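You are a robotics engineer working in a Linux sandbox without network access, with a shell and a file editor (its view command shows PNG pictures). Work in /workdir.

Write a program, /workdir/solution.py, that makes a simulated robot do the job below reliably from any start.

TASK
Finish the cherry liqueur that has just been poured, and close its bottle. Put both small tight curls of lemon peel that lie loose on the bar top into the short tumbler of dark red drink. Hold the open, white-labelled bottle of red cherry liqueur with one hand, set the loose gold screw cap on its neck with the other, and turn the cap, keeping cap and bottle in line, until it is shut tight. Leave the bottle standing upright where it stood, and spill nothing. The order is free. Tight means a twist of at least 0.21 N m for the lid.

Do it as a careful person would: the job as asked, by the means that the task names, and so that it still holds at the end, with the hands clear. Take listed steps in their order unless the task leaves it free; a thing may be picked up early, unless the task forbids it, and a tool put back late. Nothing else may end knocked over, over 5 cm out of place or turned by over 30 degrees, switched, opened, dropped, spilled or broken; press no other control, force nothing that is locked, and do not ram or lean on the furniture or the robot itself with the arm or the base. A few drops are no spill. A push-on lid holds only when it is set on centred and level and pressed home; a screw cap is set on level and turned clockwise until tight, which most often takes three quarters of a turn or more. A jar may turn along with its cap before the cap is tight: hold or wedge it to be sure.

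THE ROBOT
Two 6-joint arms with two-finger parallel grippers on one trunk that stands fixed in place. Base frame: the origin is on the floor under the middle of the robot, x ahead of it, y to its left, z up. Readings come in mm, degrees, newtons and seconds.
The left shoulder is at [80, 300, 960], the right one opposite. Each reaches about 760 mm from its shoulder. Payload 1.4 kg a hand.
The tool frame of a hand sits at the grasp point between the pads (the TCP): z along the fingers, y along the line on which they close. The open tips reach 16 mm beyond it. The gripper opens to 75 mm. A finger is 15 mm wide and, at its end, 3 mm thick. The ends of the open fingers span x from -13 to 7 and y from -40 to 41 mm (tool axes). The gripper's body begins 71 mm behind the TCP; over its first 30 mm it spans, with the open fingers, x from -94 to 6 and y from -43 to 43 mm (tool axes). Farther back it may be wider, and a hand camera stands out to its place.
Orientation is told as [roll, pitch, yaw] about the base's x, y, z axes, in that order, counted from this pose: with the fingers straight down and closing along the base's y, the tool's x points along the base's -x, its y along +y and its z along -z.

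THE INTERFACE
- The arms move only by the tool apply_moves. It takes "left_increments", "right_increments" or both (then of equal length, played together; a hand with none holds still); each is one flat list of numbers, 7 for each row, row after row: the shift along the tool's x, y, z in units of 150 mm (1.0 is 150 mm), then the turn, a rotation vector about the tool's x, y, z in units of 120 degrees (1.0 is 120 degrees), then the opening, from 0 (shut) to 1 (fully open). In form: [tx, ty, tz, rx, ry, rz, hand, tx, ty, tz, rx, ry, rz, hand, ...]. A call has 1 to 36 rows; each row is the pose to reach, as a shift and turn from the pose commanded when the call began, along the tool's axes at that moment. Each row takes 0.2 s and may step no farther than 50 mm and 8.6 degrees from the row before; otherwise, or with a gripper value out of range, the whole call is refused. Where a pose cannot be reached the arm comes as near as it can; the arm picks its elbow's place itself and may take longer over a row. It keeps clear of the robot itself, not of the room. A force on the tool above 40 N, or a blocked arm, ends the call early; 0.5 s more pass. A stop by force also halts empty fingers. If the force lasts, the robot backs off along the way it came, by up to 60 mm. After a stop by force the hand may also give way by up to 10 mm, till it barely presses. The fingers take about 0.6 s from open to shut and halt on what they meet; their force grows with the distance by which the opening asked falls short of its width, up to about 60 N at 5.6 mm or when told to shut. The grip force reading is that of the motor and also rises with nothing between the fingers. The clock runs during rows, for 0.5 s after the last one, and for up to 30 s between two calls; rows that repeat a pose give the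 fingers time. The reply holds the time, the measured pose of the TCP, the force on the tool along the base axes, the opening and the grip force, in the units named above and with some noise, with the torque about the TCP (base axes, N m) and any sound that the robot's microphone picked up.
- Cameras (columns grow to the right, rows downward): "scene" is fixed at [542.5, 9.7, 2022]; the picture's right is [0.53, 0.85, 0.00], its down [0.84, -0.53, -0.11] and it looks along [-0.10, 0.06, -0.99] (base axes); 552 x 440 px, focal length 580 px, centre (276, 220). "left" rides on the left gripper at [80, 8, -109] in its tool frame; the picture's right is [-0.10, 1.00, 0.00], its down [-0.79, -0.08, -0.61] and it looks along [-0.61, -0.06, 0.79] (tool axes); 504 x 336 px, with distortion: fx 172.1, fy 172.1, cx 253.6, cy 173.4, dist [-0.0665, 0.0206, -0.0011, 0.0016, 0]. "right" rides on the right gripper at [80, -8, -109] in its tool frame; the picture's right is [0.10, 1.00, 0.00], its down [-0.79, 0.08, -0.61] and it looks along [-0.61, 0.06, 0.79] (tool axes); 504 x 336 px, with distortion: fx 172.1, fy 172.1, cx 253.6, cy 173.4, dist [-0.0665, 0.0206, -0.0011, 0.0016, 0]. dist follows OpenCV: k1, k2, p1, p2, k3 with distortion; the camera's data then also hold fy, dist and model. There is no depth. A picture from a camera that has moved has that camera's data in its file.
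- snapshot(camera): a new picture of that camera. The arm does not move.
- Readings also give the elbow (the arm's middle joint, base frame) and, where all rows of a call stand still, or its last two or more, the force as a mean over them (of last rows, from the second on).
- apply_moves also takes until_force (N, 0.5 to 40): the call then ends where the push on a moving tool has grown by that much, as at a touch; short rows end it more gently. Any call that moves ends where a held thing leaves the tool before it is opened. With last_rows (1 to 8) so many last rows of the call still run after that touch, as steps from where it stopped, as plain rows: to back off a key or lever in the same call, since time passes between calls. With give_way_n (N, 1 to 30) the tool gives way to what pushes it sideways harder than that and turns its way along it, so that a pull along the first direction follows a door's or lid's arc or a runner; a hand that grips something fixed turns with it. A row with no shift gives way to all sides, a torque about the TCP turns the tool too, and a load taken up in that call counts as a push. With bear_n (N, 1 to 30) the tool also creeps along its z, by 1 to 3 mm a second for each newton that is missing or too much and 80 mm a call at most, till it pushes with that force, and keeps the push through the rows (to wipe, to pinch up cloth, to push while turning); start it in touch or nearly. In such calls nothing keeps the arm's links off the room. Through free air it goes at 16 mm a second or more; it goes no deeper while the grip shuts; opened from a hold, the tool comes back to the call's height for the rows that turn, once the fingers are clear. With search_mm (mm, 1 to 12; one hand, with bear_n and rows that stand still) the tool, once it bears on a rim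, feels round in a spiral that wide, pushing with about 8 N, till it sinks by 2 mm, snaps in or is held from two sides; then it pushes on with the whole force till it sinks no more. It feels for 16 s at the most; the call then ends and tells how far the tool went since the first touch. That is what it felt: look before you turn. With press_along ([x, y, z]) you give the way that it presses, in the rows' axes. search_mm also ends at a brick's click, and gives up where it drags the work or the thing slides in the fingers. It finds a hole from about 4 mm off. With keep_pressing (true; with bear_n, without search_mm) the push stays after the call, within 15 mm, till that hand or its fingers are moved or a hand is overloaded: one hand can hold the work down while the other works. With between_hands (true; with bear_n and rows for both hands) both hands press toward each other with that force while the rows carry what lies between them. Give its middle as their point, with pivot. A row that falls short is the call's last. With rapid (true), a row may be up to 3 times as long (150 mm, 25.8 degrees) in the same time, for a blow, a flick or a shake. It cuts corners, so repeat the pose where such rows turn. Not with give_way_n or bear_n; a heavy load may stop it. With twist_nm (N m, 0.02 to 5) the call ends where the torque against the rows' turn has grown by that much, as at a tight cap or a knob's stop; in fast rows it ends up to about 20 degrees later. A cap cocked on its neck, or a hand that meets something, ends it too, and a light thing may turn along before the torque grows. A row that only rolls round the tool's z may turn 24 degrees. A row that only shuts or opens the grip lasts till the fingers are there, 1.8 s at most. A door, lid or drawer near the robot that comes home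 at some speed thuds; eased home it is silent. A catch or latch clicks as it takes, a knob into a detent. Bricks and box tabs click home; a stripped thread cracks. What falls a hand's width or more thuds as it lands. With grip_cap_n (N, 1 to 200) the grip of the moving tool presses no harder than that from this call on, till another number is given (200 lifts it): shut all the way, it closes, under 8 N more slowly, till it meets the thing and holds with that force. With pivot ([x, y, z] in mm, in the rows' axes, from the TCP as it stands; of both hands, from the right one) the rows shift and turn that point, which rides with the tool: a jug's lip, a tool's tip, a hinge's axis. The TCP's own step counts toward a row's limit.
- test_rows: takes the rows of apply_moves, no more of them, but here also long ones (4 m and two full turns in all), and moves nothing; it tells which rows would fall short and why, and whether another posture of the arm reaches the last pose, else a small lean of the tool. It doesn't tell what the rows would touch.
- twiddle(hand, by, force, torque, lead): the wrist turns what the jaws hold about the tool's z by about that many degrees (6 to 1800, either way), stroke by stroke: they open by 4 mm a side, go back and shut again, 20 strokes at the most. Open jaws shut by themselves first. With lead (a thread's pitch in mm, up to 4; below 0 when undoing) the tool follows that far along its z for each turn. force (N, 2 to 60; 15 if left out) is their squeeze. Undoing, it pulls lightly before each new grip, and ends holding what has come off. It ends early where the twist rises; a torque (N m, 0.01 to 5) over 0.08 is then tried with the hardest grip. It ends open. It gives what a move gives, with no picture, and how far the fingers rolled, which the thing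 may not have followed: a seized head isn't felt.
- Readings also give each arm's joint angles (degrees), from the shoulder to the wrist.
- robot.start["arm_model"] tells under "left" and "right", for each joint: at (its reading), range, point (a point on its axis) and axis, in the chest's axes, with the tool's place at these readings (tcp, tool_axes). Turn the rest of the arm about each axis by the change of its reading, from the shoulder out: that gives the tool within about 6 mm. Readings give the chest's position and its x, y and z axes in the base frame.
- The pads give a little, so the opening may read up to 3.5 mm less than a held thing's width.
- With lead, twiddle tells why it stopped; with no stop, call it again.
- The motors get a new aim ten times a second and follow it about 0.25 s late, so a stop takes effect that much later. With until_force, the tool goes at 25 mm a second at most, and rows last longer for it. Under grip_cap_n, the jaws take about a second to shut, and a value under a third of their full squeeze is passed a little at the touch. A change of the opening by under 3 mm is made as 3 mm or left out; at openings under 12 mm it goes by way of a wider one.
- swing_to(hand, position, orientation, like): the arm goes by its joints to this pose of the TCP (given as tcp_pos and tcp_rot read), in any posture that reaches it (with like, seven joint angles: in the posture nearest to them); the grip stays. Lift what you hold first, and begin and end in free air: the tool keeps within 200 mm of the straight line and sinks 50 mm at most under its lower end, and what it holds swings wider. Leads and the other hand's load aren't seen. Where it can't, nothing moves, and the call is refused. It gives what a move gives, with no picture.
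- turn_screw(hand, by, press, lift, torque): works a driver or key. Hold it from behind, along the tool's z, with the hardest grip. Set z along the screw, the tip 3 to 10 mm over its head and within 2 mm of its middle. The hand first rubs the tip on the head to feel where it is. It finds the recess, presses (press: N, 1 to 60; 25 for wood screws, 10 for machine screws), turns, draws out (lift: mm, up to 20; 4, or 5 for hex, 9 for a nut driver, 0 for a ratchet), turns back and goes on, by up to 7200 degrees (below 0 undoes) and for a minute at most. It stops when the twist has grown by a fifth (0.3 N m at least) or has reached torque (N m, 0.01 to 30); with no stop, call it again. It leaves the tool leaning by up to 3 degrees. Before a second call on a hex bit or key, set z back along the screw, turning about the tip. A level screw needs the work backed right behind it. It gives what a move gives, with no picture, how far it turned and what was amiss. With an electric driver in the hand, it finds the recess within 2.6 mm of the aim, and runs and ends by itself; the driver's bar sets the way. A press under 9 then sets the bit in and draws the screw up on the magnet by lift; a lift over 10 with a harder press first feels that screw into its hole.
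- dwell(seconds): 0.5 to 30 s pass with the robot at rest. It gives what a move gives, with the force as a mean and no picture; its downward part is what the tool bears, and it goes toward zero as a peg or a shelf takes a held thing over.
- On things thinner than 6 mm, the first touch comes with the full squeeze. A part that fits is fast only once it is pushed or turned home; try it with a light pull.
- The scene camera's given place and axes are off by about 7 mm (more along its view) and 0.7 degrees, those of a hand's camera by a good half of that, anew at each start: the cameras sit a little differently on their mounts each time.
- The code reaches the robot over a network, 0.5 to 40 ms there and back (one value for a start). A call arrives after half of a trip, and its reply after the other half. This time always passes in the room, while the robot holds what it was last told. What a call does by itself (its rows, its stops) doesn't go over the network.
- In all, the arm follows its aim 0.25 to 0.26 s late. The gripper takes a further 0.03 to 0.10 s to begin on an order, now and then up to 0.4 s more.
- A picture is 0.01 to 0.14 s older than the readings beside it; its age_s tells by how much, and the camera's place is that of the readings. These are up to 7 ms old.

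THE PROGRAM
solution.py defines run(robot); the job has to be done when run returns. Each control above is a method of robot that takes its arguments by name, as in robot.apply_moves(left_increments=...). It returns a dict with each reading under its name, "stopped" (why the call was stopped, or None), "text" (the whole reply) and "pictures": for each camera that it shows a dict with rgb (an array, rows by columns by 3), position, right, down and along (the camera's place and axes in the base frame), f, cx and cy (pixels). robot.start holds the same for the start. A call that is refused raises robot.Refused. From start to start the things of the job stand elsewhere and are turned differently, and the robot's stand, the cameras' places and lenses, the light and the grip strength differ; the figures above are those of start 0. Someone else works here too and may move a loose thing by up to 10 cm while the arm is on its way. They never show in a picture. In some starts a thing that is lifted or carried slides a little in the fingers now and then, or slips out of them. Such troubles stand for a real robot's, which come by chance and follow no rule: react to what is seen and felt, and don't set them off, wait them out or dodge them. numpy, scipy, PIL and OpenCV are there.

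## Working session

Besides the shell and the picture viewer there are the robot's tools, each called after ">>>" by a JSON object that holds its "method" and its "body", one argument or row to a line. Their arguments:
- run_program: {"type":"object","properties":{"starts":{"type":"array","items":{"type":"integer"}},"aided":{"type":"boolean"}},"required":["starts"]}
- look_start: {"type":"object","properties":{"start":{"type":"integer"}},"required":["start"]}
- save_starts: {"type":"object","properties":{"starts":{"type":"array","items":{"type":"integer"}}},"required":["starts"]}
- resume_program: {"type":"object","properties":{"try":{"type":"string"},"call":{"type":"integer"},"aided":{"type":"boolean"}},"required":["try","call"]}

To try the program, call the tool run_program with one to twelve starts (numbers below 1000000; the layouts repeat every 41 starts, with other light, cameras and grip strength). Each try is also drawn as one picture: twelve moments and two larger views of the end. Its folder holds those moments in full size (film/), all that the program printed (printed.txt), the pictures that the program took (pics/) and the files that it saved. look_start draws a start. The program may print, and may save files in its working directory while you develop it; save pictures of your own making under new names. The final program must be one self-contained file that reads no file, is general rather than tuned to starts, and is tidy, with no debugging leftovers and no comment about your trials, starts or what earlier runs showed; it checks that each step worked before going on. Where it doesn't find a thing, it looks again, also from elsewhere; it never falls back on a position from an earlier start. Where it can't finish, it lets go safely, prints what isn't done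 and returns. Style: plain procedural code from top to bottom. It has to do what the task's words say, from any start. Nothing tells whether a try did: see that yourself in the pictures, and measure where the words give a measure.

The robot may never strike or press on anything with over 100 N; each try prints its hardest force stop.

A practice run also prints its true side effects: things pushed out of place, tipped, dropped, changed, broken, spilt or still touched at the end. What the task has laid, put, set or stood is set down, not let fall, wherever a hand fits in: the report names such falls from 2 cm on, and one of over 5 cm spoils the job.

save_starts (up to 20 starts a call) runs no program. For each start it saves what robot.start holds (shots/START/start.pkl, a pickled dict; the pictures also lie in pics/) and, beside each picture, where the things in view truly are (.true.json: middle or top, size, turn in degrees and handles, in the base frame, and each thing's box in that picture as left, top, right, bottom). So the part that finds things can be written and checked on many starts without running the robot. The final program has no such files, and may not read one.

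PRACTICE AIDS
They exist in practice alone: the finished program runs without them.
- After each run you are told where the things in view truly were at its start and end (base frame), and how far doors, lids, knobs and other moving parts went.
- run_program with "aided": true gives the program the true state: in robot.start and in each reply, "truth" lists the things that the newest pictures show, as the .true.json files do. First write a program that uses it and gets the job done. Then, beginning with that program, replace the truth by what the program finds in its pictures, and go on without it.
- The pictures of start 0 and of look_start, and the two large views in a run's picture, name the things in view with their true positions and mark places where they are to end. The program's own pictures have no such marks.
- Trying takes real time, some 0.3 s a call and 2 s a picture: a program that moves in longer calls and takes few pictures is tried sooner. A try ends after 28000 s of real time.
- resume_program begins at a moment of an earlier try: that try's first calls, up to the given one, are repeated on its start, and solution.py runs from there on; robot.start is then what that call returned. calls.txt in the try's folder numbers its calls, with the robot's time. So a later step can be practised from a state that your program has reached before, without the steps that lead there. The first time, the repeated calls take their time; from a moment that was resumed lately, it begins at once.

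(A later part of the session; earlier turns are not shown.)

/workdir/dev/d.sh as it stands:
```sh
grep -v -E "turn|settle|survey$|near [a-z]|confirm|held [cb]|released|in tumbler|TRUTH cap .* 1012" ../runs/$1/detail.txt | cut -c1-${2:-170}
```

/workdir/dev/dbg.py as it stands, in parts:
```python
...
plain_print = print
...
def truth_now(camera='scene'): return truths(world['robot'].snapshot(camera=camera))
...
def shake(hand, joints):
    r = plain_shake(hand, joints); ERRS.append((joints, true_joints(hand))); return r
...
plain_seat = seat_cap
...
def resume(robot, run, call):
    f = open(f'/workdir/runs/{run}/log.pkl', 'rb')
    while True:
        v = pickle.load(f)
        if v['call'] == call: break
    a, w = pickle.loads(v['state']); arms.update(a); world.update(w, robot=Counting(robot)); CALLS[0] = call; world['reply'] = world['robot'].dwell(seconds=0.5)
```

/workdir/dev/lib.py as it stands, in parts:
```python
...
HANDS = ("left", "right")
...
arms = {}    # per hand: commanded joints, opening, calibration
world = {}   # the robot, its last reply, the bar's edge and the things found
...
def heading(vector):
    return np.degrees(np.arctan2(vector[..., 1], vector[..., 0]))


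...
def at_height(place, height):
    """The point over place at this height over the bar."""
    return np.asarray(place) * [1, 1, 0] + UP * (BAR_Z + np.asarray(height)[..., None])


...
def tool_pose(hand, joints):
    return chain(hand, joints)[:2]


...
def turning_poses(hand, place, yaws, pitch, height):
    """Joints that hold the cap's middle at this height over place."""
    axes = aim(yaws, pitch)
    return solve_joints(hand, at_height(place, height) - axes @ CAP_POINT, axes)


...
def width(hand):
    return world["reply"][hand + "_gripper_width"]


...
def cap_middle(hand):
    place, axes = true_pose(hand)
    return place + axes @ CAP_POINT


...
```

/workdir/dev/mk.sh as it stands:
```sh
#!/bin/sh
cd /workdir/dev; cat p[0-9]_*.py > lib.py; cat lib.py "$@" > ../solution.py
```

>>> {"method": "run_program", "body": {
  "starts": [139,140,141,143,144,145,146,147,265,189,300,301]
}}

```text
start 139: the program ran to its end; ended at 621 s after 350 calls; force stops 0; side effects: none; picture: runs/048_start139/film.png
truly, at the start (base frame, mm): lemon twist middle [558.0, -491.0, 928.0], turned -94.0 degrees; tumbler middle [419.0, -256.0, 966.0], turned 58.0 degrees; lemon twist middle [484.0, -134.0, 928.0], turned -55.0 degrees; liqueur bottle middle [662.0, -116.0, 1046.0], turned 154.0 degrees; left bar drawer middle [553.0, 290.0, 771.0], slid to 0.0 (shut 0.0, open 320.0); lid middle [500.0, 50.0, 931.0], turned 90.0 degrees; middle bar drawer middle [553.0, -400.0, 771.0], slid to 0.0 (shut 0.0, open 320.0)
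truly, at the end (base frame, mm): tumbler middle [419.0, -256.0, 966.0], turned 58.0 degrees; liqueur bottle middle [660.0, -109.0, 1046.0], turned 142.0 degrees; middle bar drawer middle [553.0, -400.0, 771.0], slid to 0.0 (shut 0.0, open 320.0); left bar drawer middle [553.0, 290.0, 771.0], slid to 0.0 (shut 0.0, open 320.0)
truly, parts that move: left bar drawer slides from 0 (shut) to 320 (open) mm: 0 at the start, 0 to 0 on the way, 0 at the end; middle bar drawer slides from 0 (shut) to 320 (open) mm: 0 at the start, 0 to 0 on the way, 0 at the end; lemon juice bottle stopper turns from 0 (shut) to 180 (open) degrees: -157.3 at the start, -157.3 to -157.3 on the way, -157.3 at the end; lemon juice bottle bail turns from 0 (shut) to 170 (open) degrees: 168.1 at the start, 168.1 to 168.1 on the way, 168.1 at the end; lemon juice bottle lever turns from 0 (shut) to 135 (open) degrees: 24.3 at the start, 24.3 to 24.3 on the way, 24.3 at the end; honey syrup bottle lever turns from 0 (shut) to 135 (open) degrees: 25 at the start, 25 to 25 on the way, 25 at the end; honey syrup bottle bail turns from 0 (shut) to 170 (open) degrees: 160.2 at the start, 160.2 to 160.2 on the way, 160.2 at the end; honey syrup bottle stopper turns from 0 (shut) to 180 (open) degrees: -63.8 at the start, -63.8 to -63.8 on the way, -63.8 at the end
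Done.

start 140: the program ran to its end; ended at 377 s after 185 calls; force stops 0; side effects: liqueur bottle was pushed out of place; liqueur bottle is still touched; liqueur bottle/cap is still touched; picture: runs/048_start140/film.png
truly, at the start (base frame, mm): lemon twist middle [572.0, -144.0, 928.0], turned -43.0 degrees; tumbler middle [463.0, -212.0, 966.0], turned -114.0 degrees; lemon twist middle [481.0, -30.0, 928.0], turned 95.0 degrees; liqueur bottle middle [537.0, 60.0, 1046.0], turned -114.0 degrees; lid middle [500.0, 150.0, 931.0], turned 90.0 degrees; middle bar drawer middle [553.0, -300.0, 771.0], slid to 0.0 (shut 0.0, open 320.0); left bar drawer middle [553.0, 390.0, 771.0], slid to 0.0 (shut 0.0, open 320.0)
truly, at the end (base frame, mm): tumbler middle [463.0, -212.0, 966.0], turned -114.0 degrees; liqueur bottle middle [422.0, 141.0, 1049.0], turned -95.0 degrees; lid middle [401.0, 158.0, 1168.0], turned 55.0 degrees; lemon reamer middle [755.0, 225.0, 951.0], turned -90.0 degrees; left bar drawer middle [553.0, 390.0, 771.0], slid to 0.0 (shut 0.0, open 320.0); empty swing-top bottle middle [745.0, 416.0, 1014.0], turned -90.0 degrees
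truly, parts that move: middle bar drawer slides from 0 (shut) to 320 (open) mm: 0 at the start, 0 to 0 on the way, 0 at the end; left bar drawer slides from 0 (shut) to 320 (open) mm: 0 at the start, 0 to 0 on the way, 0 at the end; lemon juice bottle stopper turns from 0 (shut) to 180 (open) degrees: -157.3 at the start, -157.3 to -157.3 on the way, -157.3 at the end; lemon juice bottle bail turns from 0 (shut) to 170 (open) degrees: 168.1 at the start, 168.1 to 168.1 on the way, 168.1 at the end; lemon juice bottle lever turns from 0 (shut) to 135 (open) degrees: 24.3 at the start, 24.3 to 24.3 on the way, 24.3 at the end; honey syrup bottle lever turns from 0 (shut) to 135 (open) degrees: 25 at the start, 25 to 25 on the way, 25 at the end; honey syrup bottle bail turns from 0 (shut) to 170 (open) degrees: 160.2 at the start, 160.2 to 160.2 on the way, 160.2 at the end; honey syrup bottle stopper turns from 0 (shut) to 180 (open) degrees: -63.8 at the start, -63.8 to -63.8 on the way, -63.8 at the end
Trouble: the cap does not sit on the neck
Trouble: the left hand did not get through
Not done: the cap is not on tight

start 141: the program ran to its end; ended at 604 s after 351 calls; force stops 0; side effects: none; picture: runs/048_start141/film.png
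truly, at the start (base frame, mm): lemon twist middle [540.0, -344.0, 928.0], turned 14.0 degrees; tumbler middle [752.0, -168.0, 966.0], turned 115.0 degrees; lemon twist middle [493.0, 62.0, 928.0], turned -138.0 degrees; liqueur bottle middle [683.0, 121.0, 1046.0], turned 81.0 degrees; lid middle [600.0, 200.0, 931.0], turned 90.0 degrees; left bar drawer middle [653.0, 440.0, 771.0], slid to 0.0 (shut 0.0, open 320.0); middle bar drawer middle [653.0, -250.0, 771.0], slid to 0.0 (shut 0.0, open 320.0)
truly, at the end (base frame, mm): tumbler middle [752.0, -168.0, 966.0], turned 115.0 degrees; lemon twist middle [736.0, -175.0, 940.0], turned 14.0 degrees; liqueur bottle middle [676.0, 121.0, 1046.0], turned 72.0 degrees; left bar drawer middle [653.0, 440.0, 771.0], slid to 0.0 (shut 0.0, open 320.0); lid middle [676.0, 121.0, 1165.0], turned 167.0 degrees; middle bar drawer middle [653.0, -250.0, 771.0], slid to 0.0 (shut 0.0, open 320.0)
truly, parts that move: left bar drawer slides from 0 (shut) to 320 (open) mm: 0 at the start, 0 to 0 on the way, 0 at the end; middle bar drawer slides from 0 (shut) to 320 (open) mm: 0 at the start, 0 to 0 on the way, 0 at the end; lemon juice bottle stopper turns from 0 (shut) to 180 (open) degrees: -157.3 at the start, -157.3 to -157.3 on the way, -157.3 at the end; lemon juice bottle bail turns from 0 (shut) to 170 (open) degrees: 168.1 at the start, 168.1 to 168.1 on the way, 168.1 at the end; lemon juice bottle lever turns from 0 (shut) to 135 (open) degrees: 24.3 at the start, 24.3 to 24.3 on the way, 24.3 at the end; honey syrup bottle stopper turns from 0 (shut) to 180 (open) degrees: -63.8 at the start, -63.8 to -63.8 on the way, -63.8 at the end; honey syrup bottle lever turns from 0 (shut) to 135 (open) degrees: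 25 at the start, 25 to 25 on the way, 25 at the end; honey syrup bottle bail turns from 0 (shut) to 170 (open) degrees: 160.2 at the start, 160.2 to 160.2 on the way, 160.2 at the end
Done.

start 143: the program ran to its end; ended at 473 s after 274 calls; force stops 0; side effects: none; picture: runs/048_start143/film.png
truly, at the start (base frame, mm): lemon twist middle [628.0, -262.0, 928.0], turned 13.0 degrees; tumbler middle [669.0, -119.0, 966.0], turned -114.0 degrees; lemon twist middle [571.0, 18.0, 928.0], turned 100.0 degrees; liqueur bottle middle [625.0, 107.0, 1046.0], turned 151.0 degrees; lid middle [650.0, 200.0, 931.0], turned 90.0 degrees; middle bar drawer middle [703.0, -250.0, 771.0], slid to 0.0 (shut 0.0, open 320.0); left bar drawer middle [703.0, 440.0, 771.0], slid to 0.0 (shut 0.0, open 320.0)
truly, at the end (base frame, mm): tumbler middle [669.0, -119.0, 966.0], turned -114.0 degrees; liqueur bottle middle [625.0, 107.0, 1046.0], turned 150.0 degrees; lid middle [625.0, 107.0, 1165.0], turned 170.0 degrees; left bar drawer middle [703.0, 440.0, 771.0], slid to 0.0 (shut 0.0, open 320.0); middle bar drawer middle [703.0, -250.0, 771.0], slid to 0.0 (shut 0.0, open 320.0)
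truly, parts that move: middle bar drawer slides from 0 (shut) to 320 (open) mm: 0 at the start, 0 to 0 on the way, 0 at the end; left bar drawer slides from 0 (shut) to 320 (open) mm: 0 at the start, 0 to 0 on the way, 0 at the end; lemon juice bottle stopper turns from 0 (shut) to 180 (open) degrees: -157.3 at the start, -157.3 to -157.3 on the way, -157.3 at the end; lemon juice bottle lever turns from 0 (shut) to 135 (open) degrees: 24.3 at the start, 24.3 to 24.3 on the way, 24.3 at the end; lemon juice bottle bail turns from 0 (shut) to 170 (open) degrees: 168.1 at the start, 168.1 to 168.1 on the way, 168.1 at the end; honey syrup bottle stopper turns from 0 (shut) to 180 (open) degrees: -63.8 at the start, -63.8 to -63.8 on the way, -63.8 at the end; honey syrup bottle lever turns from 0 (shut) to 135 (open) degrees: 25 at the start, 25 to 25 on the way, 25 at the end; honey syrup bottle bail turns from 0 (shut) to 170 (open) degrees: 160.2 at the start, 160.2 to 160.2 on the way, 160.2 at the end
Done.

start 144: the program ran to its end; ended at 644 s after 383 calls; force stops 0; side effects: none; picture: runs/048_start144/film.png
truly, at the start (base frame, mm): lemon twist middle [487.0, -75.0, 928.0], turned -158.0 degrees; tumbler middle [638.0, -63.0, 966.0], turned -145.0 degrees; lemon twist middle [393.0, -196.0, 928.0], turned -91.0 degrees; liqueur bottle middle [539.0, 48.0, 1046.0], turned -12.0 degrees; lid middle [450.0, 200.0, 931.0], turned 90.0 degrees; left bar drawer middle [503.0, 440.0, 771.0], slid to 0.0 (shut 0.0, open 320.0); lemon reamer middle [705.0, 275.0, 951.0], turned -90.0 degrees; middle bar drawer middle [503.0, -250.0, 771.0], slid to 0.0 (shut 0.0, open 320.0); lemon juice bottle middle [670.0, -456.0, 1014.0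], turned 100.0 degrees; lemon juice bottle stopper middle [671.0, -420.0, 1029.0], turned to -157.3 degrees (shut 0.0, open 180.0)
truly, at the end (base frame, mm): tumbler middle [638.0, -63.0, 966.0], turned -145.0 degrees; lemon twist middle [619.0, -65.0, 940.0], turned -89.0 degrees; liqueur bottle middle [540.0, 48.0, 1046.0], turned -13.0 degrees; left bar drawer middle [503.0, 440.0, 771.0], slid to 0.0 (shut 0.0, open 320.0); middle bar drawer middle [503.0, -250.0, 771.0], slid to 0.0 (shut 0.0, open 320.0)
truly, parts that move: left bar drawer slides from 0 (shut) to 320 (open) mm: 0 at the start, 0 to 0 on the way, 0 at the end; middle bar drawer slides from 0 (shut) to 320 (open) mm: 0 at the start, 0 to 0 on the way, 0 at the end; lemon juice bottle stopper turns from 0 (shut) to 180 (open) degrees: -157.3 at the start, -157.3 to -157.3 on the way, -157.3 at the end; lemon juice bottle bail turns from 0 (shut) to 170 (open) degrees: 168.1 at the start, 168.1 to 168.1 on the way, 168.1 at the end; honey syrup bottle lever turns from 0 (shut) to 135 (open) degrees: 25 at the start, 25 to 25 on the way, 25 at the end; honey syrup bottle bail turns from 0 (shut) to 170 (open) degrees: 160.2 at the start, 160.2 to 160.2 on the way, 160.2 at the end; lemon juice bottle lever turns from 0 (shut) to 135 (open) degrees: 24.3 at the start, 24.3 to 24.3 on the way, 24.3 at the end; empty swing-top bottle lever turns from 0 (shut) to 135 (open) degrees: -0 at the start, -0 to -0 on the way, -0 at the end
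Trouble: a curl is not in sight
Done.

start 145: the program ran to its end; ended at 620 s after 353 calls; force stops 0; side effects: none; picture: runs/048_start145/film.png
truly, at the start (base frame, mm): lemon twist middle [598.0, -195.0, 928.0], turned 126.0 degrees; tumbler middle [593.0, -107.0, 966.0], turned 89.0 degrees; lemon twist middle [575.0, -55.0, 928.0], turned -1.0 degrees; liqueur bottle middle [706.0, 22.0, 1046.0], turned -125.0 degrees; lid middle [600.0, 250.0, 931.0], turned 90.0 degrees; middle bar drawer middle [653.0, -200.0, 771.0], slid to 0.0 (shut 0.0, open 320.0); left bar drawer middle [653.0, 490.0, 771.0], slid to 0.0 (shut 0.0, open 320.0); lemon juice bottle middle [820.0, -406.0, 1014.0], turned 100.0 degrees
truly, at the end (base frame, mm): tumbler middle [593.0, -107.0, 966.0], turned 89.0 degrees; liqueur bottle middle [705.0, 25.0, 1046.0], turned -127.0 degrees; left bar drawer middle [653.0, 490.0, 771.0], slid to 0.0 (shut 0.0, open 320.0)
truly, parts that move: middle bar drawer slides from 0 (shut) to 320 (open) mm: 0 at the start, 0 to 0 on the way, 0 at the end; left bar drawer slides from 0 (shut) to 320 (open) mm: 0 at the start, 0 to 0 on the way, 0 at the end; lemon juice bottle bail turns from 0 (shut) to 170 (open) degrees: 168.1 at the start, 168.1 to 168.1 on the way, 168.1 at the end; lemon juice bottle stopper turns from 0 (shut) to 180 (open) degrees: -157.3 at the start, -157.3 to -157.3 on the way, -157.3 at the end; lemon juice bottle lever turns from 0 (shut) to 135 (open) degrees: 24.3 at the start, 24.3 to 24.3 on the way, 24.3 at the end; honey syrup bottle lever turns from 0 (shut) to 135 (open) degrees: 25 at the start, 25 to 25 on the way, 25 at the end; honey syrup bottle bail turns from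 0 (shut) to 170 (open) degrees: 160.2 at the start, 160.2 to 160.2 on the way, 160.2 at the end; honey syrup bottle stopper turns from 0 (shut) to 180 (open) degrees: -63.8 at the start, -63.8 to -63.8 on the way, -63.8 at the end
Done.

start 146: the program ran to its end; ended at 636 s after 359 calls; force stops 0; side effects: none; picture: runs/048_start146/film.png
truly, at the start (base frame, mm): lemon twist middle [576.0, -166.0, 928.0], turned 23.0 degrees; tumbler middle [645.0, -228.0, 966.0], turned -41.0 degrees; lemon twist middle [549.0, 105.0, 928.0], turned -105.0 degrees; liqueur bottle middle [731.0, 76.0, 1046.0], turned -151.0 degrees; lid middle [650.0, 250.0, 931.0], turned 90.0 degrees; middle bar drawer middle [703.0, -200.0, 771.0], slid to 0.0 (shut 0.0, open 320.0); left bar drawer middle [703.0, 490.0, 771.0], slid to 0.0 (shut 0.0, open 320.0)
truly, at the end (base frame, mm): tumbler middle [645.0, -228.0, 966.0], turned -41.0 degrees; liqueur bottle middle [727.0, 75.0, 1046.0], turned -154.0 degrees; left bar drawer middle [703.0, 490.0, 771.0], slid to 0.0 (shut 0.0, open 320.0)
truly, parts that move: middle bar drawer slides from 0 (shut) to 320 (open) mm: 0 at the start, 0 to 0 on the way, 0 at the end; left bar drawer slides from 0 (shut) to 320 (open) mm: 0 at the start, 0 to 0 on the way, 0 at the end; lemon juice bottle stopper turns from 0 (shut) to 180 (open) degrees: -157.3 at the start, -157.3 to -157.3 on the way, -157.3 at the end; lemon juice bottle bail turns from 0 (shut) to 170 (open) degrees: 168.1 at the start, 168.1 to 168.1 on the way, 168.1 at the end; lemon juice bottle lever turns from 0 (shut) to 135 (open) degrees: 24.3 at the start, 24.3 to 24.3 on the way, 24.3 at the end; honey syrup bottle stopper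 turns from 0 (shut) to 180 (open) degrees: -63.8 at the start, -63.8 to -63.8 on the way, -63.8 at the end; honey syrup bottle lever turns from 0 (shut) to 135 (open) degrees: 25 at the start, 25 to 25 on the way, 25 at the end; honey syrup bottle bail turns from 0 (shut) to 170 (open) degrees: 160.2 at the start, 160.2 to 160.2 on the way, 160.2 at the end
Done.

start 147: the program ran to its end; ended at 610 s after 352 calls; force stops 0; side effects: none; picture: runs/048_start147/film.png
truly, at the start (base frame, mm): lemon twist middle [604.0, -109.0, 928.0], turned 122.0 degrees; tumbler middle [716.0, 23.0, 966.0], turned -180.0 degrees; lemon twist middle [607.0, 96.0, 928.0], turned 7.0 degrees; liqueur bottle middle [676.0, 232.0, 1046.0], turned 158.0 degrees; lid middle [600.0, 300.0, 931.0], turned 90.0 degrees; middle bar drawer middle [653.0, -150.0, 771.0], slid to 0.0 (shut 0.0, open 320.0); left bar drawer middle [653.0, 540.0, 771.0], slid to 0.0 (shut 0.0, open 320.0); lemon juice bottle middle [820.0, -356.0, 1014.0], turned 100.0 degrees
truly, at the end (base frame, mm): lemon twist middle [694.0, 25.0, 946.0], turned 53.0 degrees; tumbler middle [716.0, 23.0, 966.0], turned -180.0 degrees; liqueur bottle middle [675.0, 229.0, 1046.0], turned 154.0 degrees; lid middle [675.0, 229.0, 1165.0], turned 158.0 degrees
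truly, parts that move: middle bar drawer slides from 0 (shut) to 320 (open) mm: 0 at the start, 0 to 0 on the way, 0 at the end; left bar drawer slides from 0 (shut) to 320 (open) mm: 0 at the start, 0 to 0 on the way, 0 at the end; honey syrup bottle lever turns from 0 (shut) to 135 (open) degrees: 25 at the start, 25 to 25 on the way, 25 at the end; lemon juice bottle stopper turns from 0 (shut) to 180 (open) degrees: -157.3 at the start, -157.3 to -157.3 on the way, -157.3 at the end; honey syrup bottle bail turns from 0 (shut) to 170 (open) degrees: 160.2 at the start, 160.2 to 160.2 on the way, 160.2 at the end; lemon juice bottle bail turns from 0 (shut) to 170 (open) degrees: 168.1 at the start, 168.1 to 168.1 on the way, 168.1 at the end; lemon juice bottle lever turns from 0 (shut) to 135 (open) degrees: 24.3 at the start, 24.3 to 24.3 on the way, 24.3 at the end; honey syrup bottle stopper turns from 0 (shut) to 180 (open) degrees: -63.8 at the start, -63.8 to -63.8 on the way, -63.8 at the end
Done.

start 265: the program ran to its end; ended at 928 s after 527 calls; force stops 0; side effects: none; picture: runs/048_start265/film.png
truly, at the start (base frame, mm): lemon twist middle [789.0, -206.0, 928.0], turned 117.0 degrees; tumbler middle [722.0, -109.0, 966.0], turned -163.0 degrees; lemon twist middle [623.0, -186.0, 928.0], turned 25.0 degrees; liqueur bottle middle [615.0, 36.0, 1046.0], turned 105.0 degrees; lid middle [650.0, 200.0, 931.0], turned 90.0 degrees; middle bar drawer middle [703.0, -250.0, 771.0], slid to 0.0 (shut 0.0, open 320.0); left bar drawer middle [703.0, 440.0, 771.0], slid to 0.0 (shut 0.0, open 320.0)
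truly, at the end (base frame, mm): tumbler middle [722.0, -109.0, 966.0], turned -163.0 degrees; lemon twist middle [739.0, -113.0, 940.0], turned 14.0 degrees; liqueur bottle middle [610.0, 36.0, 1046.0], turned 106.0 degrees; lid middle [610.0, 36.0, 1165.0], turned 160.0 degrees; left bar drawer middle [703.0, 440.0, 771.0], slid to 0.0 (shut 0.0, open 320.0); middle bar drawer middle [703.0, -250.0, 771.0], slid to 0.0 (shut 0.0, open 320.0)
truly, parts that move: middle bar drawer slides from 0 (shut) to 320 (open) mm: 0 at the start, 0 to 0 on the way, 0 at the end; left bar drawer slides from 0 (shut) to 320 (open) mm: 0 at the start, 0 to 0 on the way, 0 at the end; lemon juice bottle stopper turns from 0 (shut) to 180 (open) degrees: -157.3 at the start, -157.3 to -157.3 on the way, -157.3 at the end; lemon juice bottle bail turns from 0 (shut) to 170 (open) degrees: 168.1 at the start, 168.1 to 168.1 on the way, 168.1 at the end; lemon juice bottle lever turns from 0 (shut) to 135 (open) degrees: 24.3 at the start, 24.3 to 24.3 on the way, 24.3 at the end; honey syrup bottle stopper turns from 0 (shut) to 180 (open) degrees: -63.8 at the start, -63.8 to -63.8 on the way, -63.8 at the end; honey syrup bottle lever turns from 0 (shut) to 135 (open) degrees: 25 at the start, 25 to 25 on the way, 25 at the end; honey syrup bottle bail turns from 0 (shut) to 170 (open) degrees: 160.2 at the start, 160.2 to 160.2 on the way, 160.2 at the end
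Trouble: the right hand was stopped: out of reach
Trouble: the cap is no longer where it was
Done.

start 189: the program ran to its end; ended at 587 s after 330 calls; force stops 0; side effects: none; picture: runs/048_start189/film.png
truly, at the start (base frame, mm): lemon twist middle [535.0, 197.0, 928.0], turned 21.0 degrees; tumbler middle [559.0, 385.0, 966.0], turned -57.0 degrees; lemon twist middle [418.0, 341.0, 928.0], turned -93.0 degrees; liqueur bottle middle [414.0, 603.0, 1046.0], turned 11.0 degrees; middle bar drawer middle [603.0, 320.0, 771.0], slid to 0.0 (shut 0.0, open 320.0); lid middle [247.0, 601.0, 931.0], turned 135.0 degrees
truly, at the end (base frame, mm): tumbler middle [559.0, 385.0, 966.0], turned -57.0 degrees; liqueur bottle middle [418.0, 604.0, 1046.0], turned 11.0 degrees
truly, parts that move: middle bar drawer slides from 0 (shut) to 320 (open) mm: 0 at the start, 0 to 0 on the way, 0 at the end; lemon juice bottle stopper turns from 0 (shut) to 180 (open) degrees: -157.3 at the start, -157.3 to -157.3 on the way, -157.3 at the end; lemon juice bottle bail turns from 0 (shut) to 170 (open) degrees: 168.1 at the start, 168.1 to 168.1 on the way, 168.1 at the end; lemon juice bottle lever turns from 0 (shut) to 135 (open) degrees: 24.3 at the start, 24.3 to 24.3 on the way, 24.3 at the end; honey syrup bottle lever turns from 0 (shut) to 135 (open) degrees: 25 at the start, 25 to 25 on the way, 25 at the end; honey syrup bottle stopper turns from 0 (shut) to 180 (open) degrees: -63.8 at the start, -63.8 to -63.8 on the way, -63.8 at the end; empty swing-top bottle lever turns from 0 (shut) to 135 (open) degrees: -0 at the start, -0 to -0 on the way, -0 at the end; empty swing-top bottle stopper turns from 0 (shut) to 180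 (open) degrees: 0 at the start, 0 to 0 on the way, 0 at the end
Done.

start 300: the program ran to its end; ended at 565 s after 319 calls; force stops 0; side effects: none; picture: runs/048_start300/film.png
truly, at the start (base frame, mm): lemon twist middle [709.0, -269.0, 928.0], turned 73.0 degrees; tumbler middle [686.0, -59.0, 966.0], turned -120.0 degrees; lemon twist middle [611.0, -156.0, 928.0], turned 64.0 degrees; liqueur bottle middle [579.0, 105.0, 1046.0], turned 66.0 degrees; lid middle [650.0, 250.0, 931.0], turned 90.0 degrees; middle bar drawer middle [703.0, -200.0, 771.0], slid to 0.0 (shut 0.0, open 320.0); left bar drawer middle [703.0, 490.0, 771.0], slid to 0.0 (shut 0.0, open 320.0)
truly, at the end (base frame, mm): lemon twist middle [665.0, -46.0, 940.0], turned 62.0 degrees; tumbler middle [686.0, -59.0, 966.0], turned -120.0 degrees; liqueur bottle middle [578.0, 104.0, 1046.0], turned 61.0 degrees; lid middle [578.0, 104.0, 1165.0], turned 168.0 degrees
truly, parts that move: middle bar drawer slides from 0 (shut) to 320 (open) mm: 0 at the start, 0 to 0 on the way, 0 at the end; left bar drawer slides from 0 (shut) to 320 (open) mm: 0 at the start, 0 to 0 on the way, 0 at the end; lemon juice bottle stopper turns from 0 (shut) to 180 (open) degrees: -157.3 at the start, -157.3 to -157.3 on the way, -157.3 at the end; lemon juice bottle bail turns from 0 (shut) to 170 (open) degrees: 168.1 at the start, 168.1 to 168.1 on the way, 168.1 at the end; lemon juice bottle lever turns from 0 (shut) to 135 (open) degrees: 24.3 at the start, 24.3 to 24.3 on the way, 24.3 at the end; honey syrup bottle lever turns from 0 (shut) to 135 (open) degrees: 25 at the start, 25 to 25 on the way, 25 at the end; honey syrup bottle bail turns from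 0 (shut) to 170 (open) degrees: 160.2 at the start, 160.2 to 160.2 on the way, 160.2 at the end; honey syrup bottle stopper turns from 0 (shut) to 180 (open) degrees: -63.8 at the start, -63.8 to -63.8 on the way, -63.8 at the end
Trouble: the fingers missed the curl 1
Done.

start 301: the program ran to its end; ended at 457 s after 260 calls; force stops 0; side effects: none; picture: runs/048_start301/film.png
truly, at the start (base frame, mm): lemon twist middle [620.0, -158.0, 928.0], turned -77.0 degrees; tumbler middle [607.0, -17.0, 966.0], turned -180.0 degrees; lemon twist middle [585.0, 102.0, 928.0], turned -142.0 degrees; liqueur bottle middle [602.0, 200.0, 1046.0], turned -99.0 degrees; lid middle [600.0, 300.0, 931.0], turned 90.0 degrees; middle bar drawer middle [653.0, -150.0, 771.0], slid to 0.0 (shut 0.0, open 320.0); left bar drawer middle [653.0, 540.0, 771.0], slid to 0.0 (shut 0.0, open 320.0); lemon juice bottle middle [820.0, -356.0, 1014.0], turned 100.0 degrees; lemon juice bottle stopper middle [821.0, -320.0, 1029.0], turned to -157.3 degrees (shut 0.0, open 180.0)
truly, at the end (base frame, mm): tumbler middle [607.0, -17.0, 966.0], turned -179.0 degrees; liqueur bottle middle [601.0, 199.0, 1046.0], turned -102.0 degrees; lid middle [601.0, 199.0, 1165.0], turned 157.0 degrees
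truly, parts that move: middle bar drawer slides from 0 (shut) to 320 (open) mm: 0 at the start, 0 to 0 on the way, 0 at the end; left bar drawer slides from 0 (shut) to 320 (open) mm: 0 at the start, 0 to 0 on the way, 0 at the end; lemon juice bottle stopper turns from 0 (shut) to 180 (open) degrees: -157.3 at the start, -157.3 to -157.3 on the way, -157.3 at the end; empty swing-top bottle lever turns from 0 (shut) to 135 (open) degrees: -0 at the start, -0 to -0 on the way, -0 at the end; lemon juice bottle bail turns from 0 (shut) to 170 (open) degrees: 168.1 at the start, 168.1 to 168.1 on the way, 168.1 at the end; lemon juice bottle lever turns from 0 (shut) to 135 (open) degrees: 24.3 at the start, 24.3 to 24.3 on the way, 24.3 at the end; honey syrup bottle lever turns from 0 (shut) to 135 (open) degrees: 25 at the start, 25 to 25 on the way, 25 at the end; honey syrup bottle bail turns from 0 (shut) to 170 (open) degrees: 160.2 at the start, 160.2 to 160.2 on the way, 160.2 at the end
Done.
```

```bash
cd /workdir/dev; sed -n '/grasp bottle/,$p' ../runs/048_start140/detail.txt | cut -c1-220; sed -n 160,190p ../runs/048_start140/calls.txt | tr '\n' ';'; for s in 144 265 300; do echo; echo == $s; sh d.sh 048_start$s 230 | grep -v "grasp cap .* 11[0-9][0-9]\.\|evidence" | head -40; done
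```

```text
[142 256]   grasp bottle right w 26.1 F 51.3 tcp [ 536.9   55.6 1110.4]
[145 260]   locate cap left err [436.1 149.1 920. ] old [434.6 148.2 920. ]
[148 268]     settle left q [ 21.   3. 156. -59.  90.  -0.] [-0.2 -0.3  0.4]
[149 270]   grasp cap left w 30.6 F 30.0 tcp [434.1 149.7 931.7]
[154 286]     settle left q [26.  9. 81. 10. 90. -0.] [-0.5  0.5 -3. ] [-0.8  0.1 -0.3]
[154 286] hover
[157 293]     settle left q [26.  9. 82.  9. 90. -0.] [ 0.1 -0.4 -2.2] [-0.1  0.2 -0.6]
[165 320] Trouble: the cap does not sit on the neck
[167 327]   STOP left stopped in row 16 (left hand): the arm was blocked; the commanded pose F [1.1, -0.7, 0.3] q [ 22.2 -21.5 152.1 -67.3  86.7   3. ]
[167 327] Trouble: the left hand did not get through
[168 330]   STOP left stopped in row 8 (left hand): the arm was blocked; the commanded pose  F [-0.3, -0.1, -3.2] q [ 22.1 -24.6 153.7 -65.3  88.4   3.9]
[168 330] Trouble: the left hand did not get through
[169 332]   STOP left stopped in row 8 (left hand): the arm was blocked; the commanded pose  F [-3.1, 0.6, -1.4] q [ 22.2 -25.1 154.7 -66.2  88.6   3.9]
[169 332] Trouble: the left hand did not get through
[170 335]   STOP left stopped in row 8 (left hand): the arm was blocked; the commanded pose  F [-1.3, 0.8, -3.7] q [ 22.  -25.3 154.6 -66.1  88.3   4.1]
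[170 335] Trouble: the left hand did not get through
[171 337]   STOP left stopped in row 8 (left hand): the arm was blocked; the commanded pose  F [-2.8, 1.1, -1.5] q [ 21.9 -25.4 154.8 -66.6  88.1   4.1]
[171 337] Trouble: the left hand did not get through
[172 340]   STOP left stopped in row 9 (left hand): the arm was blocked; the commanded pose  F [-1.7, -0.6, -3.9] q [ 21.8 -25.3 154.5 -66.2  88.5   4.3]
[172 340] Trouble: the left hand did not get through
[173 343]   STOP left stopped in row 9 (left hand): the arm was blocked; the commanded pose  F [-1.6, 0.2, -1.1] q [ 22.  -25.6 154.7 -66.3  88.8   4.2]
[173 343] Trouble: the left hand did not get through
[174 346]   STOP left stopped in row 9 (left hand): the arm was blocked; the commanded pose  F [-2.5, 1.1, 0.3] q [ 21.7 -25.6 155.  -66.9  88.4   4.4]
[174 346] Trouble: the left hand did not get through
[175 349]   STOP left stopped in row 9 (left hand): the arm was blocked; the commanded pose  F [-2.0, 0.7, -1.5] q [ 21.9 -26.  154.7 -66.   89.1   4.3]
[175 349] Trouble: the left hand did not get through
[176 352]   STOP left stopped in row 9 (left hand): the arm was blocked; the commanded pose  F [-0.3, 0.2, -3.2] q [ 21.8 -25.7 154.6 -66.3  89.2   4.5]
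[176 352] Trouble: the left hand did not get through
[177 355]   STOP left stopped in row 9 (left hand): the arm was blocked; the commanded pose  F [-1.7, 1.2, -1.5] q [ 21.8 -25.6 154.7 -66.9  89.3   4.6]
[177 355] Trouble: the left hand did not get through
[178 357]   STOP left stopped in row 9 (left hand): the arm was blocked; the commanded pose  F [-1.8, 0.3, -1.2] q [ 21.7 -25.5 154.7 -67.1  89.4   4.8]
[178 357] Trouble: the left hand did not get through
[179 360]   STOP left stopped in row 9 (left hand): the arm was blocked; the commanded pose  F [-1.0, 1.2, -2.2] q [ 21.6 -25.4 154.3 -66.8  89.6   4.9]
[179 360] Trouble: the left hand did not get through
[180 363]   STOP left stopped in row 9 (left hand): the arm was blocked; the commanded pose  F [-2.1, 0.5, -0.5] q [ 21.7 -25.5 154.3 -66.8  89.8   4.9]
[180 363] Trouble: the left hand did not get through
[181 366]   STOP left stopped in row 9 (left hand): the arm was blocked; the commanded pose  F [-1.7, 0.6, -1.5] q [ 21.4 -25.8 154.  -65.7  89.6   5. ]
[181 366] Trouble: the left hand did not get through
[182 369]   STOP left stopped in row 9 (left hand): the arm was blocked; the commanded pose  F [-1.7, 0.7, -1.2] q [ 21.6 -25.4 154.3 -67.2  89.8   5. ]
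[182 369] Trouble: the left hand did not get through
[183 372]   STOP left stopped in row 9 (left hand): the arm was blocked; the commanded pose  F [-0.2, -0.1, -2.3] q [ 21.6 -25.6 154.4 -67.   89.7   4.9]
[183 372] Trouble: the left hand did not get through
[184 374]   STOP left stopped in row 9 (left hand): the arm was blocked; the commanded pose  F [-1.6, -0.1, -1.1] q [ 21.7 -25.8 154.4 -66.9  89.9   4.7]
[184 374] Trouble: the left hand did not get through
[185 377]   STOP left stopped in row 9 (left hand): the arm was blocked; the commanded pose  F [-0.3, 0.2, -1.5] q [ 21.8 -26.  154.  -66.   90.1   4.6]
[185 377] Trouble: the left hand did not get through
[185 377] Not done: the cap is not on tight
160 303.9 s apply_moves;161 306.8 s apply_moves;162 309.8 s apply_moves;163 313.3 s apply_moves;164 316.9 s apply_moves;165 320.4 s apply_moves;166 322.6 s apply_moves;167 326.8 s apply_moves;168 329.5 s apply_moves;169 332.1 s apply_moves;170 334.8 s apply_moves;171 337.4 s apply_moves;172 340.3 s apply_moves;173 343.2 s apply_moves;174 346.0 s apply_moves;175 348.9 s apply_moves;176 351.7 s apply_moves;177 354.6 s apply_moves;178 357.4 s apply_moves;179 360.3 s apply_moves;180 363.1 s apply_moves;181 366.0 s apply_moves;182 368.8 s apply_moves;183 371.7 s apply_moves;184 374.5 s apply_moves;185 377.4 s apply_moves;
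== 144
[31 42]   found {'bottle': [545.0, 48.0, 920.0], 'tumbler': [641.0, -62.0, 920.0], 'cap': [454.0, 202.0, 920.0], 'curl 1': [396.0, -196.0, 920.0], 'curl 2': [489.0, -74.0, 920.0]} capped False
[35 51]   locate curl 2 right err [487.8 -74.9 920. ] old [489.4 -74.3 920. ]
[41 68]   grasp curl 2 right w 15.2 F 6.6 tcp [486.  -75.1 935.7]
[67 116]   locate curl 1 right err [ 392.1 -194.1  920. ] old [ 396.1 -195.8  920. ]
[73 133]   grasp curl 1 right w 15.2 F 6.3 tcp [ 392.2 -196.8  935.9]
[125 215]   found {'bottle': [545.0, 48.0, 920.0], 'tumbler': [642.0, -62.0, 920.0], 'cap': [455.0, 202.0, 920.0]} capped False
[125 215] Trouble: a curl is not in sight
[156 256]   found {'bottle': [546.0, 48.0, 920.0], 'tumbler': [640.0, -64.0, 920.0], 'cap': [454.0, 202.0, 920.0]} capped False
[156 256] Trouble: a curl is not in sight
[183 291]   found {'bottle': [545.0, 48.0, 920.0], 'tumbler': [645.0, -62.0, 920.0], 'cap': [455.0, 203.0, 920.0]} capped False
[183 291] Trouble: a curl is not in sight
[214 334]   found {'bottle': [543.0, 48.0, 920.0], 'tumbler': [641.0, -62.0, 920.0], 'cap': [454.0, 203.0, 920.0]} capped False
[218 342]   locate cap left err [447.5 200.8 920. ] old [454.5 203.  920. ]
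[222 350]   grasp cap left w 30.6 F 26.2 tcp [445.4 201.8 936.5]
[238 381]   grasp bottle right w 26.6 F 53.5 tcp [ 541.9   44.6 1109.7]
[241 386]   locate cap left err [386.6 111.2 920. ] old [385.9 110.5 920. ]
[247 402]   grasp cap left w 30.5 F 26.3 tcp [384.1 112.3 930.1]
[252 416] hover
[268 466]   seated 15 calls, shift [-3.3  0.9  0. ] height 245.93725469220794
[268 466] seated
[351 599]   STOP right out of reach F [0.5, -0.9, 1.3] q [ 43.4 -53.2 148.5  33.  119.8  -4.5]
[352 599]   found {'bottle': [542.0, 50.0, 920.0], 'tumbler': [641.0, -62.0, 920.0]} capped True
[352 599] Trouble: a curl is not in sight
[383 644]   found {'bottle': [546.0, 50.0, 920.0], 'tumbler': [645.0, -62.0, 920.0]} capped True
[383 644] Done.

== 265
[35 43]   found {'bottle': [612.0, 36.0, 920.0], 'tumbler': [716.0, -107.0, 920.0], 'cap': [649.0, 202.0, 920.0], 'curl 1': [619.0, -184.0, 920.0], 'curl 2': [785.0, -204.0, 920.0]} capped False
[39 52]   locate curl 1 right err [ 618.9 -185.   920. ] old [ 619.2 -183.5  920. ]
[43 62]   grasp curl 1 right w 15.0 F 6.1 tcp [ 614.3 -185.5  934. ]
[70 117]   STOP right out of reach F [2.6, -0.8, 1.2] q [ 2.6 55.  51.4  7.9 86.6 73.1]
[70 117] Trouble: the right hand was stopped: out of reach
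[102 158]   found {'bottle': [612.0, 36.0, 920.0], 'tumbler': [716.0, -108.0, 920.0], 'cap': [649.0, 201.0, 920.0], 'curl 1': [785.0, -203.0, 920.0]} capped False
[184 335]   found {'bottle': [611.0, 36.0, 920.0], 'tumbler': [715.0, -107.0, 920.0], 'cap': [648.0, 202.0, 920.0], 'curl 1': [673.0, -199.0, 920.0]} capped False
[188 343]   locate curl 1 right err [ 673.9 -200.8  920. ] old [ 673.4 -199.1  920. ]
[192 352]   grasp curl 1 right w 22.8 F 6.8 tcp [ 669.  -200.6  934. ]
[234 414]   found {'bottle': [612.0, 36.0, 920.0], 'tumbler': [715.0, -108.0, 920.0], 'cap': [649.0, 201.0, 920.0]} capped False
[238 421]   locate cap left err [643.1 200.4 920. ] old [649.  201.4 920. ]
[243 433]   grasp cap left w 30.4 F 26.0 tcp [637.8 200.8 934.7]
[262 472]   grasp bottle right w 26.6 F 52.7 tcp [ 610.9   32.3 1108.8]
[265 476]   locate cap left err None old [579.7 190.8 920. ]
[265 476] Trouble: the cap is no longer where it was
[298 522]   found {'bottle': [611.0, 36.0, 920.0], 'tumbler': [717.0, -108.0, 920.0], 'cap': [587.0, 191.0, 920.0]} capped False
[308 539]   grasp bottle left w 26.2 F 53.3 tcp [ 607.3   38.1 1108.2]
[343 596]   found {'bottle': [578.0, -6.0, 920.0], 'tumbler': [715.0, -107.0, 920.0], 'cap': [587.0, 190.0, 920.0]} capped False
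[353 612]   grasp bottle right w 26.6 F 53.0 tcp [ 576.4  -10.8 1108.8]
[356 616]   locate cap left err [584.  190.3 920. ] old [586.7 189.9 920. ]
[362 633]   grasp cap left w 30.8 F 25.7 tcp [582.7 190.  932.2]
[367 648] hover
[379 685]   seated 11 calls, shift [-1.2 -1.4  0. ] height 250.14381867001885
[379 685] seated
[481 852]   found {'bottle': [578.0, -6.0, 920.0], 'tumbler': [715.0, -110.0, 920.0]} capped True
[492 871]   grasp bottle left w 26.2 F 53.1 tcp [ 573.2   -5.  1108.1]
[527 928]   found {'bottle': [608.0, 36.0, 920.0], 'tumbler': [717.0, -108.0, 920.0]} capped True
[527 928] Done.

== 300
[35 43]   found {'bottle': [579.0, 104.0, 920.0], 'tumbler': [686.0, -63.0, 920.0], 'cap': [652.0, 249.0, 920.0], 'curl 1': [706.0, -268.0, 920.0], 'curl 2': [609.0, -156.0, 920.0]} capped False
[39 52]   locate curl 2 right err [ 608.  -155.9  920. ] old [ 608.5 -156.   920. ]
[43 62]   grasp curl 2 right w 14.6 F 8.0 tcp [ 604.8 -159.5  933.7]
[67 104]   locate curl 1 right err [ 706.9 -268.   920. ] old [ 706.1 -268.1  920. ]
[73 122]   grasp curl 1 right w 8.6 F 16.2 tcp [ 702.8 -264.4  934.7]
[73 122] Trouble: the fingers missed the curl 1
[106 164]   found {'bottle': [581.0, 104.0, 920.0], 'tumbler': [683.0, -61.0, 920.0], 'cap': [652.0, 250.0, 920.0], 'curl 1': [710.0, -271.0, 920.0]} capped False
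[110 172]   locate curl 1 right err [ 705.  -272.8  920. ] old [ 709.8 -271.4  920. ]
[116 189]   grasp curl 1 right w 15.1 F 5.1 tcp [ 700.2 -275.2  931.6]
[167 266]   found {'bottle': [580.0, 104.0, 920.0], 'tumbler': [682.0, -59.0, 920.0], 'cap': [651.0, 249.0, 920.0]} capped False
[171 273]   locate cap left err [644.5 249.  920. ] old [650.6 249.  920. ]
[175 282]   grasp cap left w 30.7 F 28.9 tcp [639.6 248.7 937.8]
[195 325]   grasp bottle right w 25.9 F 49.8 tcp [ 580.1   99.1 1114.3]
[198 328]   locate cap left err [582.1 267.1 920. ] old [579.8 268.4 920. ]
[203 342]   grasp cap left w 30.7 F 29.4 tcp [580.6 266.3 931.6]
[209 360] hover
[227 416]   seated 17 calls, shift [-2.3  0.1  0. ] height 249.65732418762445
[227 416] seated
[319 565]   found {'bottle': [578.0, 103.0, 920.0], 'tumbler': [683.0, -60.0, 920.0]} capped True
[319 565] Done.
```

View /workdir/runs/048_start140/film.png

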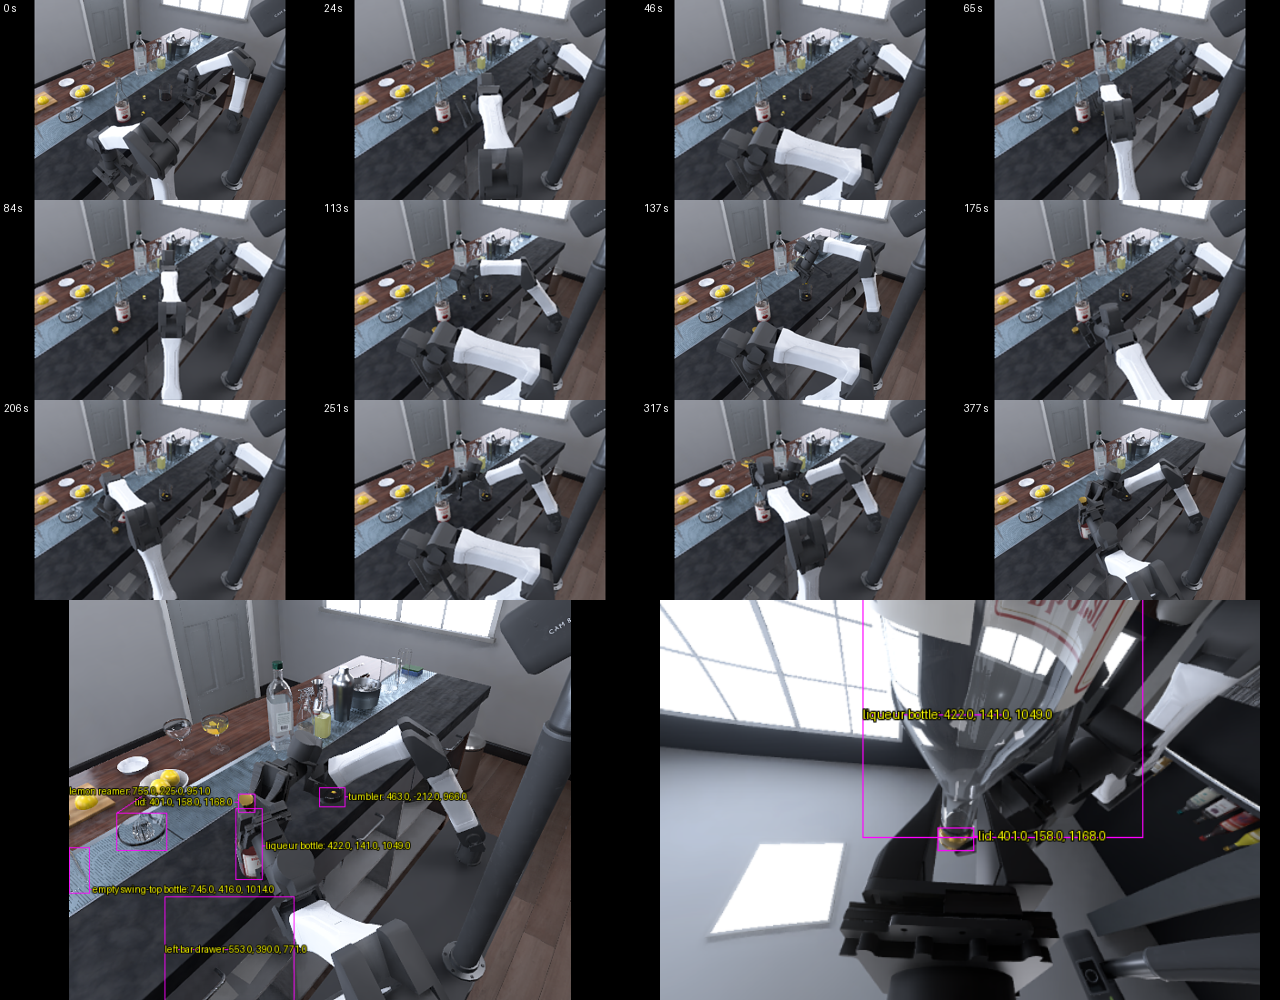

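```bash
cd /workdir/dev; grep -h "seated [0-9]" ../runs/0{37,43,44,48}_*/detail.txt | sed 's/.*seated //' | awk '{printf "%s/%.1f ", $1, $NF}'; echo; cat > e21.py <<'E'

# seating experiment from the hover view
def run(robot):
    resume(robot, RUN, CALL)
    hand = next(h for h in HANDS if arms[h]['load'] == 'cap')
    axes = tool_pose(hand, world['last_goal'][1])[1]
    yaw, pitch = heading(axes[:, 2]), np.degrees(np.arccos(-axes[2, 2]))
    neck = world['things']['bottle']
    inner = shake
    def shown(hand, joints):
        r = inner(hand, joints); T = truth_now()
        plain_print('shake aim %.1f' % (tool_pose(hand, joints)[0][2] - 920), 'mid', cap_middle(hand), 'w', width(hand), 'true cap', [t for t in T.get('cap', []) if t[2] > 1100], T.get('bottle')); return r
    globals()['shake'] = shown
    try: neck = plain_seat(hand, neck, yaw, pitch); plain_print('ok')
    except RuntimeError as e: plain_print(e)
    neck = at_height(cap_middle(hand), 0)
    for h in EXTRA: shake(hand, turning_poses(hand, neck, yaw, pitch, h))
E
cat > c21.py <<'E'
RUN='048_start140'; CALL=155; EXTRA=[235, 229, 243, 262, 277]
E
sh mk.sh dbg.py e21.py c21.py
```

```text
11/247.4 11/248.7 13/247.2 11/247.3 13/246.6 13/247.1 17/246.5 12/247.5 12/249.1 9/246.9 11/248.6 10/248.1 9/245.7 10/247.7 8/247.2 9/249.3 14/247.0 16/247.1 8/253.1 9/248.5 9/251.4 9/245.5 19/250.9 13/247.5 11/248.0 6/248.7 7/250.8 17/247.4 10/246.8 11/249.8 16/245.0 15/247.3 10/247.5 17/248.6 6/248.2 15/245.9 13/249.0 16/250.6 14/248.3 6/246.6 11/250.1 17/249.7 10/248.0 
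```

>>> {"method": "resume_program", "body": {
  "try": "048_start140",
  "call": 155,
  "aided": true
}}

```text
start 140: the program ran to its end; ended at 349 s after 30 calls; force stops 0; side effects: liqueur bottle is still touched; liqueur bottle/cap is still touched; picture: runs/049_start140/film.png
truly, at the start (base frame, mm): lemon twist middle [572.0, -144.0, 928.0], turned -43.0 degrees; tumbler middle [463.0, -212.0, 966.0], turned -114.0 degrees; lemon twist middle [481.0, -30.0, 928.0], turned 95.0 degrees; liqueur bottle middle [537.0, 60.0, 1046.0], turned -114.0 degrees; lid middle [500.0, 150.0, 931.0], turned 90.0 degrees; middle bar drawer middle [553.0, -300.0, 771.0], slid to 0.0 (shut 0.0, open 320.0); left bar drawer middle [553.0, 390.0, 771.0], slid to 0.0 (shut 0.0, open 320.0)
truly, at the end (base frame, mm): tumbler middle [463.0, -212.0, 966.0], turned -114.0 degrees; liqueur bottle middle [538.0, 60.0, 1047.0], turned -117.0 degrees; lid middle [538.0, 59.0, 1169.0], turned 52.0 degrees; lemon reamer middle [755.0, 225.0, 951.0], turned -90.0 degrees; lemon middle [865.0, 94.0, 953.0]; lemon middle [888.0, 45.0, 951.0]; lemon dish middle [880.0, 70.0, 939.0], turned 90.0 degrees; empty swing-top bottle middle [745.0, 416.0, 1014.0], turned -90.0 degrees
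truly, parts that move: middle bar drawer slides from 0 (shut) to 320 (open) mm: 0 at the start, 0 to 0 on the way, 0 at the end; left bar drawer slides from 0 (shut) to 320 (open) mm: 0 at the start, 0 to 0 on the way, 0 at the end; lemon juice bottle stopper turns from 0 (shut) to 180 (open) degrees: -157.3 at the start, -157.3 to -157.3 on the way, -157.3 at the end
shake aim 272.3 mid [ 537.3   60.3 1189.9] w 30.6 true cap [array([ 540.,   59., 1183.,   52.,    5.])] [array([ 537.,   60., 1046., -114.,    0.])]
shake aim 273.6 mid [ 537.1   60.4 1190.1] w 30.6 true cap [array([ 540.,   59., 1184.,   52.,    5.])] [array([ 537.,   60., 1046., -114.,    0.])]
shake aim 274.7 mid [ 536.3   59.4 1193.2] w 30.6 true cap [array([ 539.,   58., 1187.,   52.,    4.])] [array([ 537.,   60., 1046., -114.,    0.])]
shake aim 245.8 mid [ 536.4   60.6 1174.7] w 30.6 true cap [array([ 539.,   59., 1169.,   52.,    1.])] [array([ 538.,   60., 1047., -116.,    1.])]
shake aim 245.8 mid [ 536.    60.3 1174.6] w 30.6 true cap [array([ 539.,   59., 1169.,   52.,    1.])] [array([ 538.,   60., 1047., -116.,    1.])]
shake aim 245.8 mid [ 536.1   60.5 1174.6] w 30.6 true cap [array([ 539.,   59., 1169.,   52.,    1.])] [array([ 538.,   60., 1047., -116.,    1.])]
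the cap does not sit on the neck
shake aim 235.3 mid [ 535.9   60.9 1174. ] w 30.6 true cap [array([ 539.,   59., 1169.,   52.,    1.])] [array([ 538.,   60., 1047., -116.,    0.])]
shake aim 229.3 mid [ 536.4   60.  1174. ] w 30.6 true cap [array([ 539.,   59., 1169.,   52.,    1.])] [array([ 538.,   60., 1047., -116.,    1.])]
shake aim 243.3 mid [ 535.7   60.4 1174.7] w 30.6 true cap [array([ 539.,   59., 1169.,   52.,    0.])] [array([ 538.,   60., 1047., -116.,    0.])]
shake aim 262.3 mid [ 535.5   60.7 1175.6] w 30.6 true cap [array([ 539.,   59., 1169.,   52.,    1.])] [array([ 538.,   60., 1047., -117.,    0.])]
shake aim 277.3 mid [ 534.7   60.2 1175.9] w 30.6 true cap [array([ 538.,   59., 1169.,   52.,    0.])] [array([ 538.,   60., 1047., -117.,    0.])]
```

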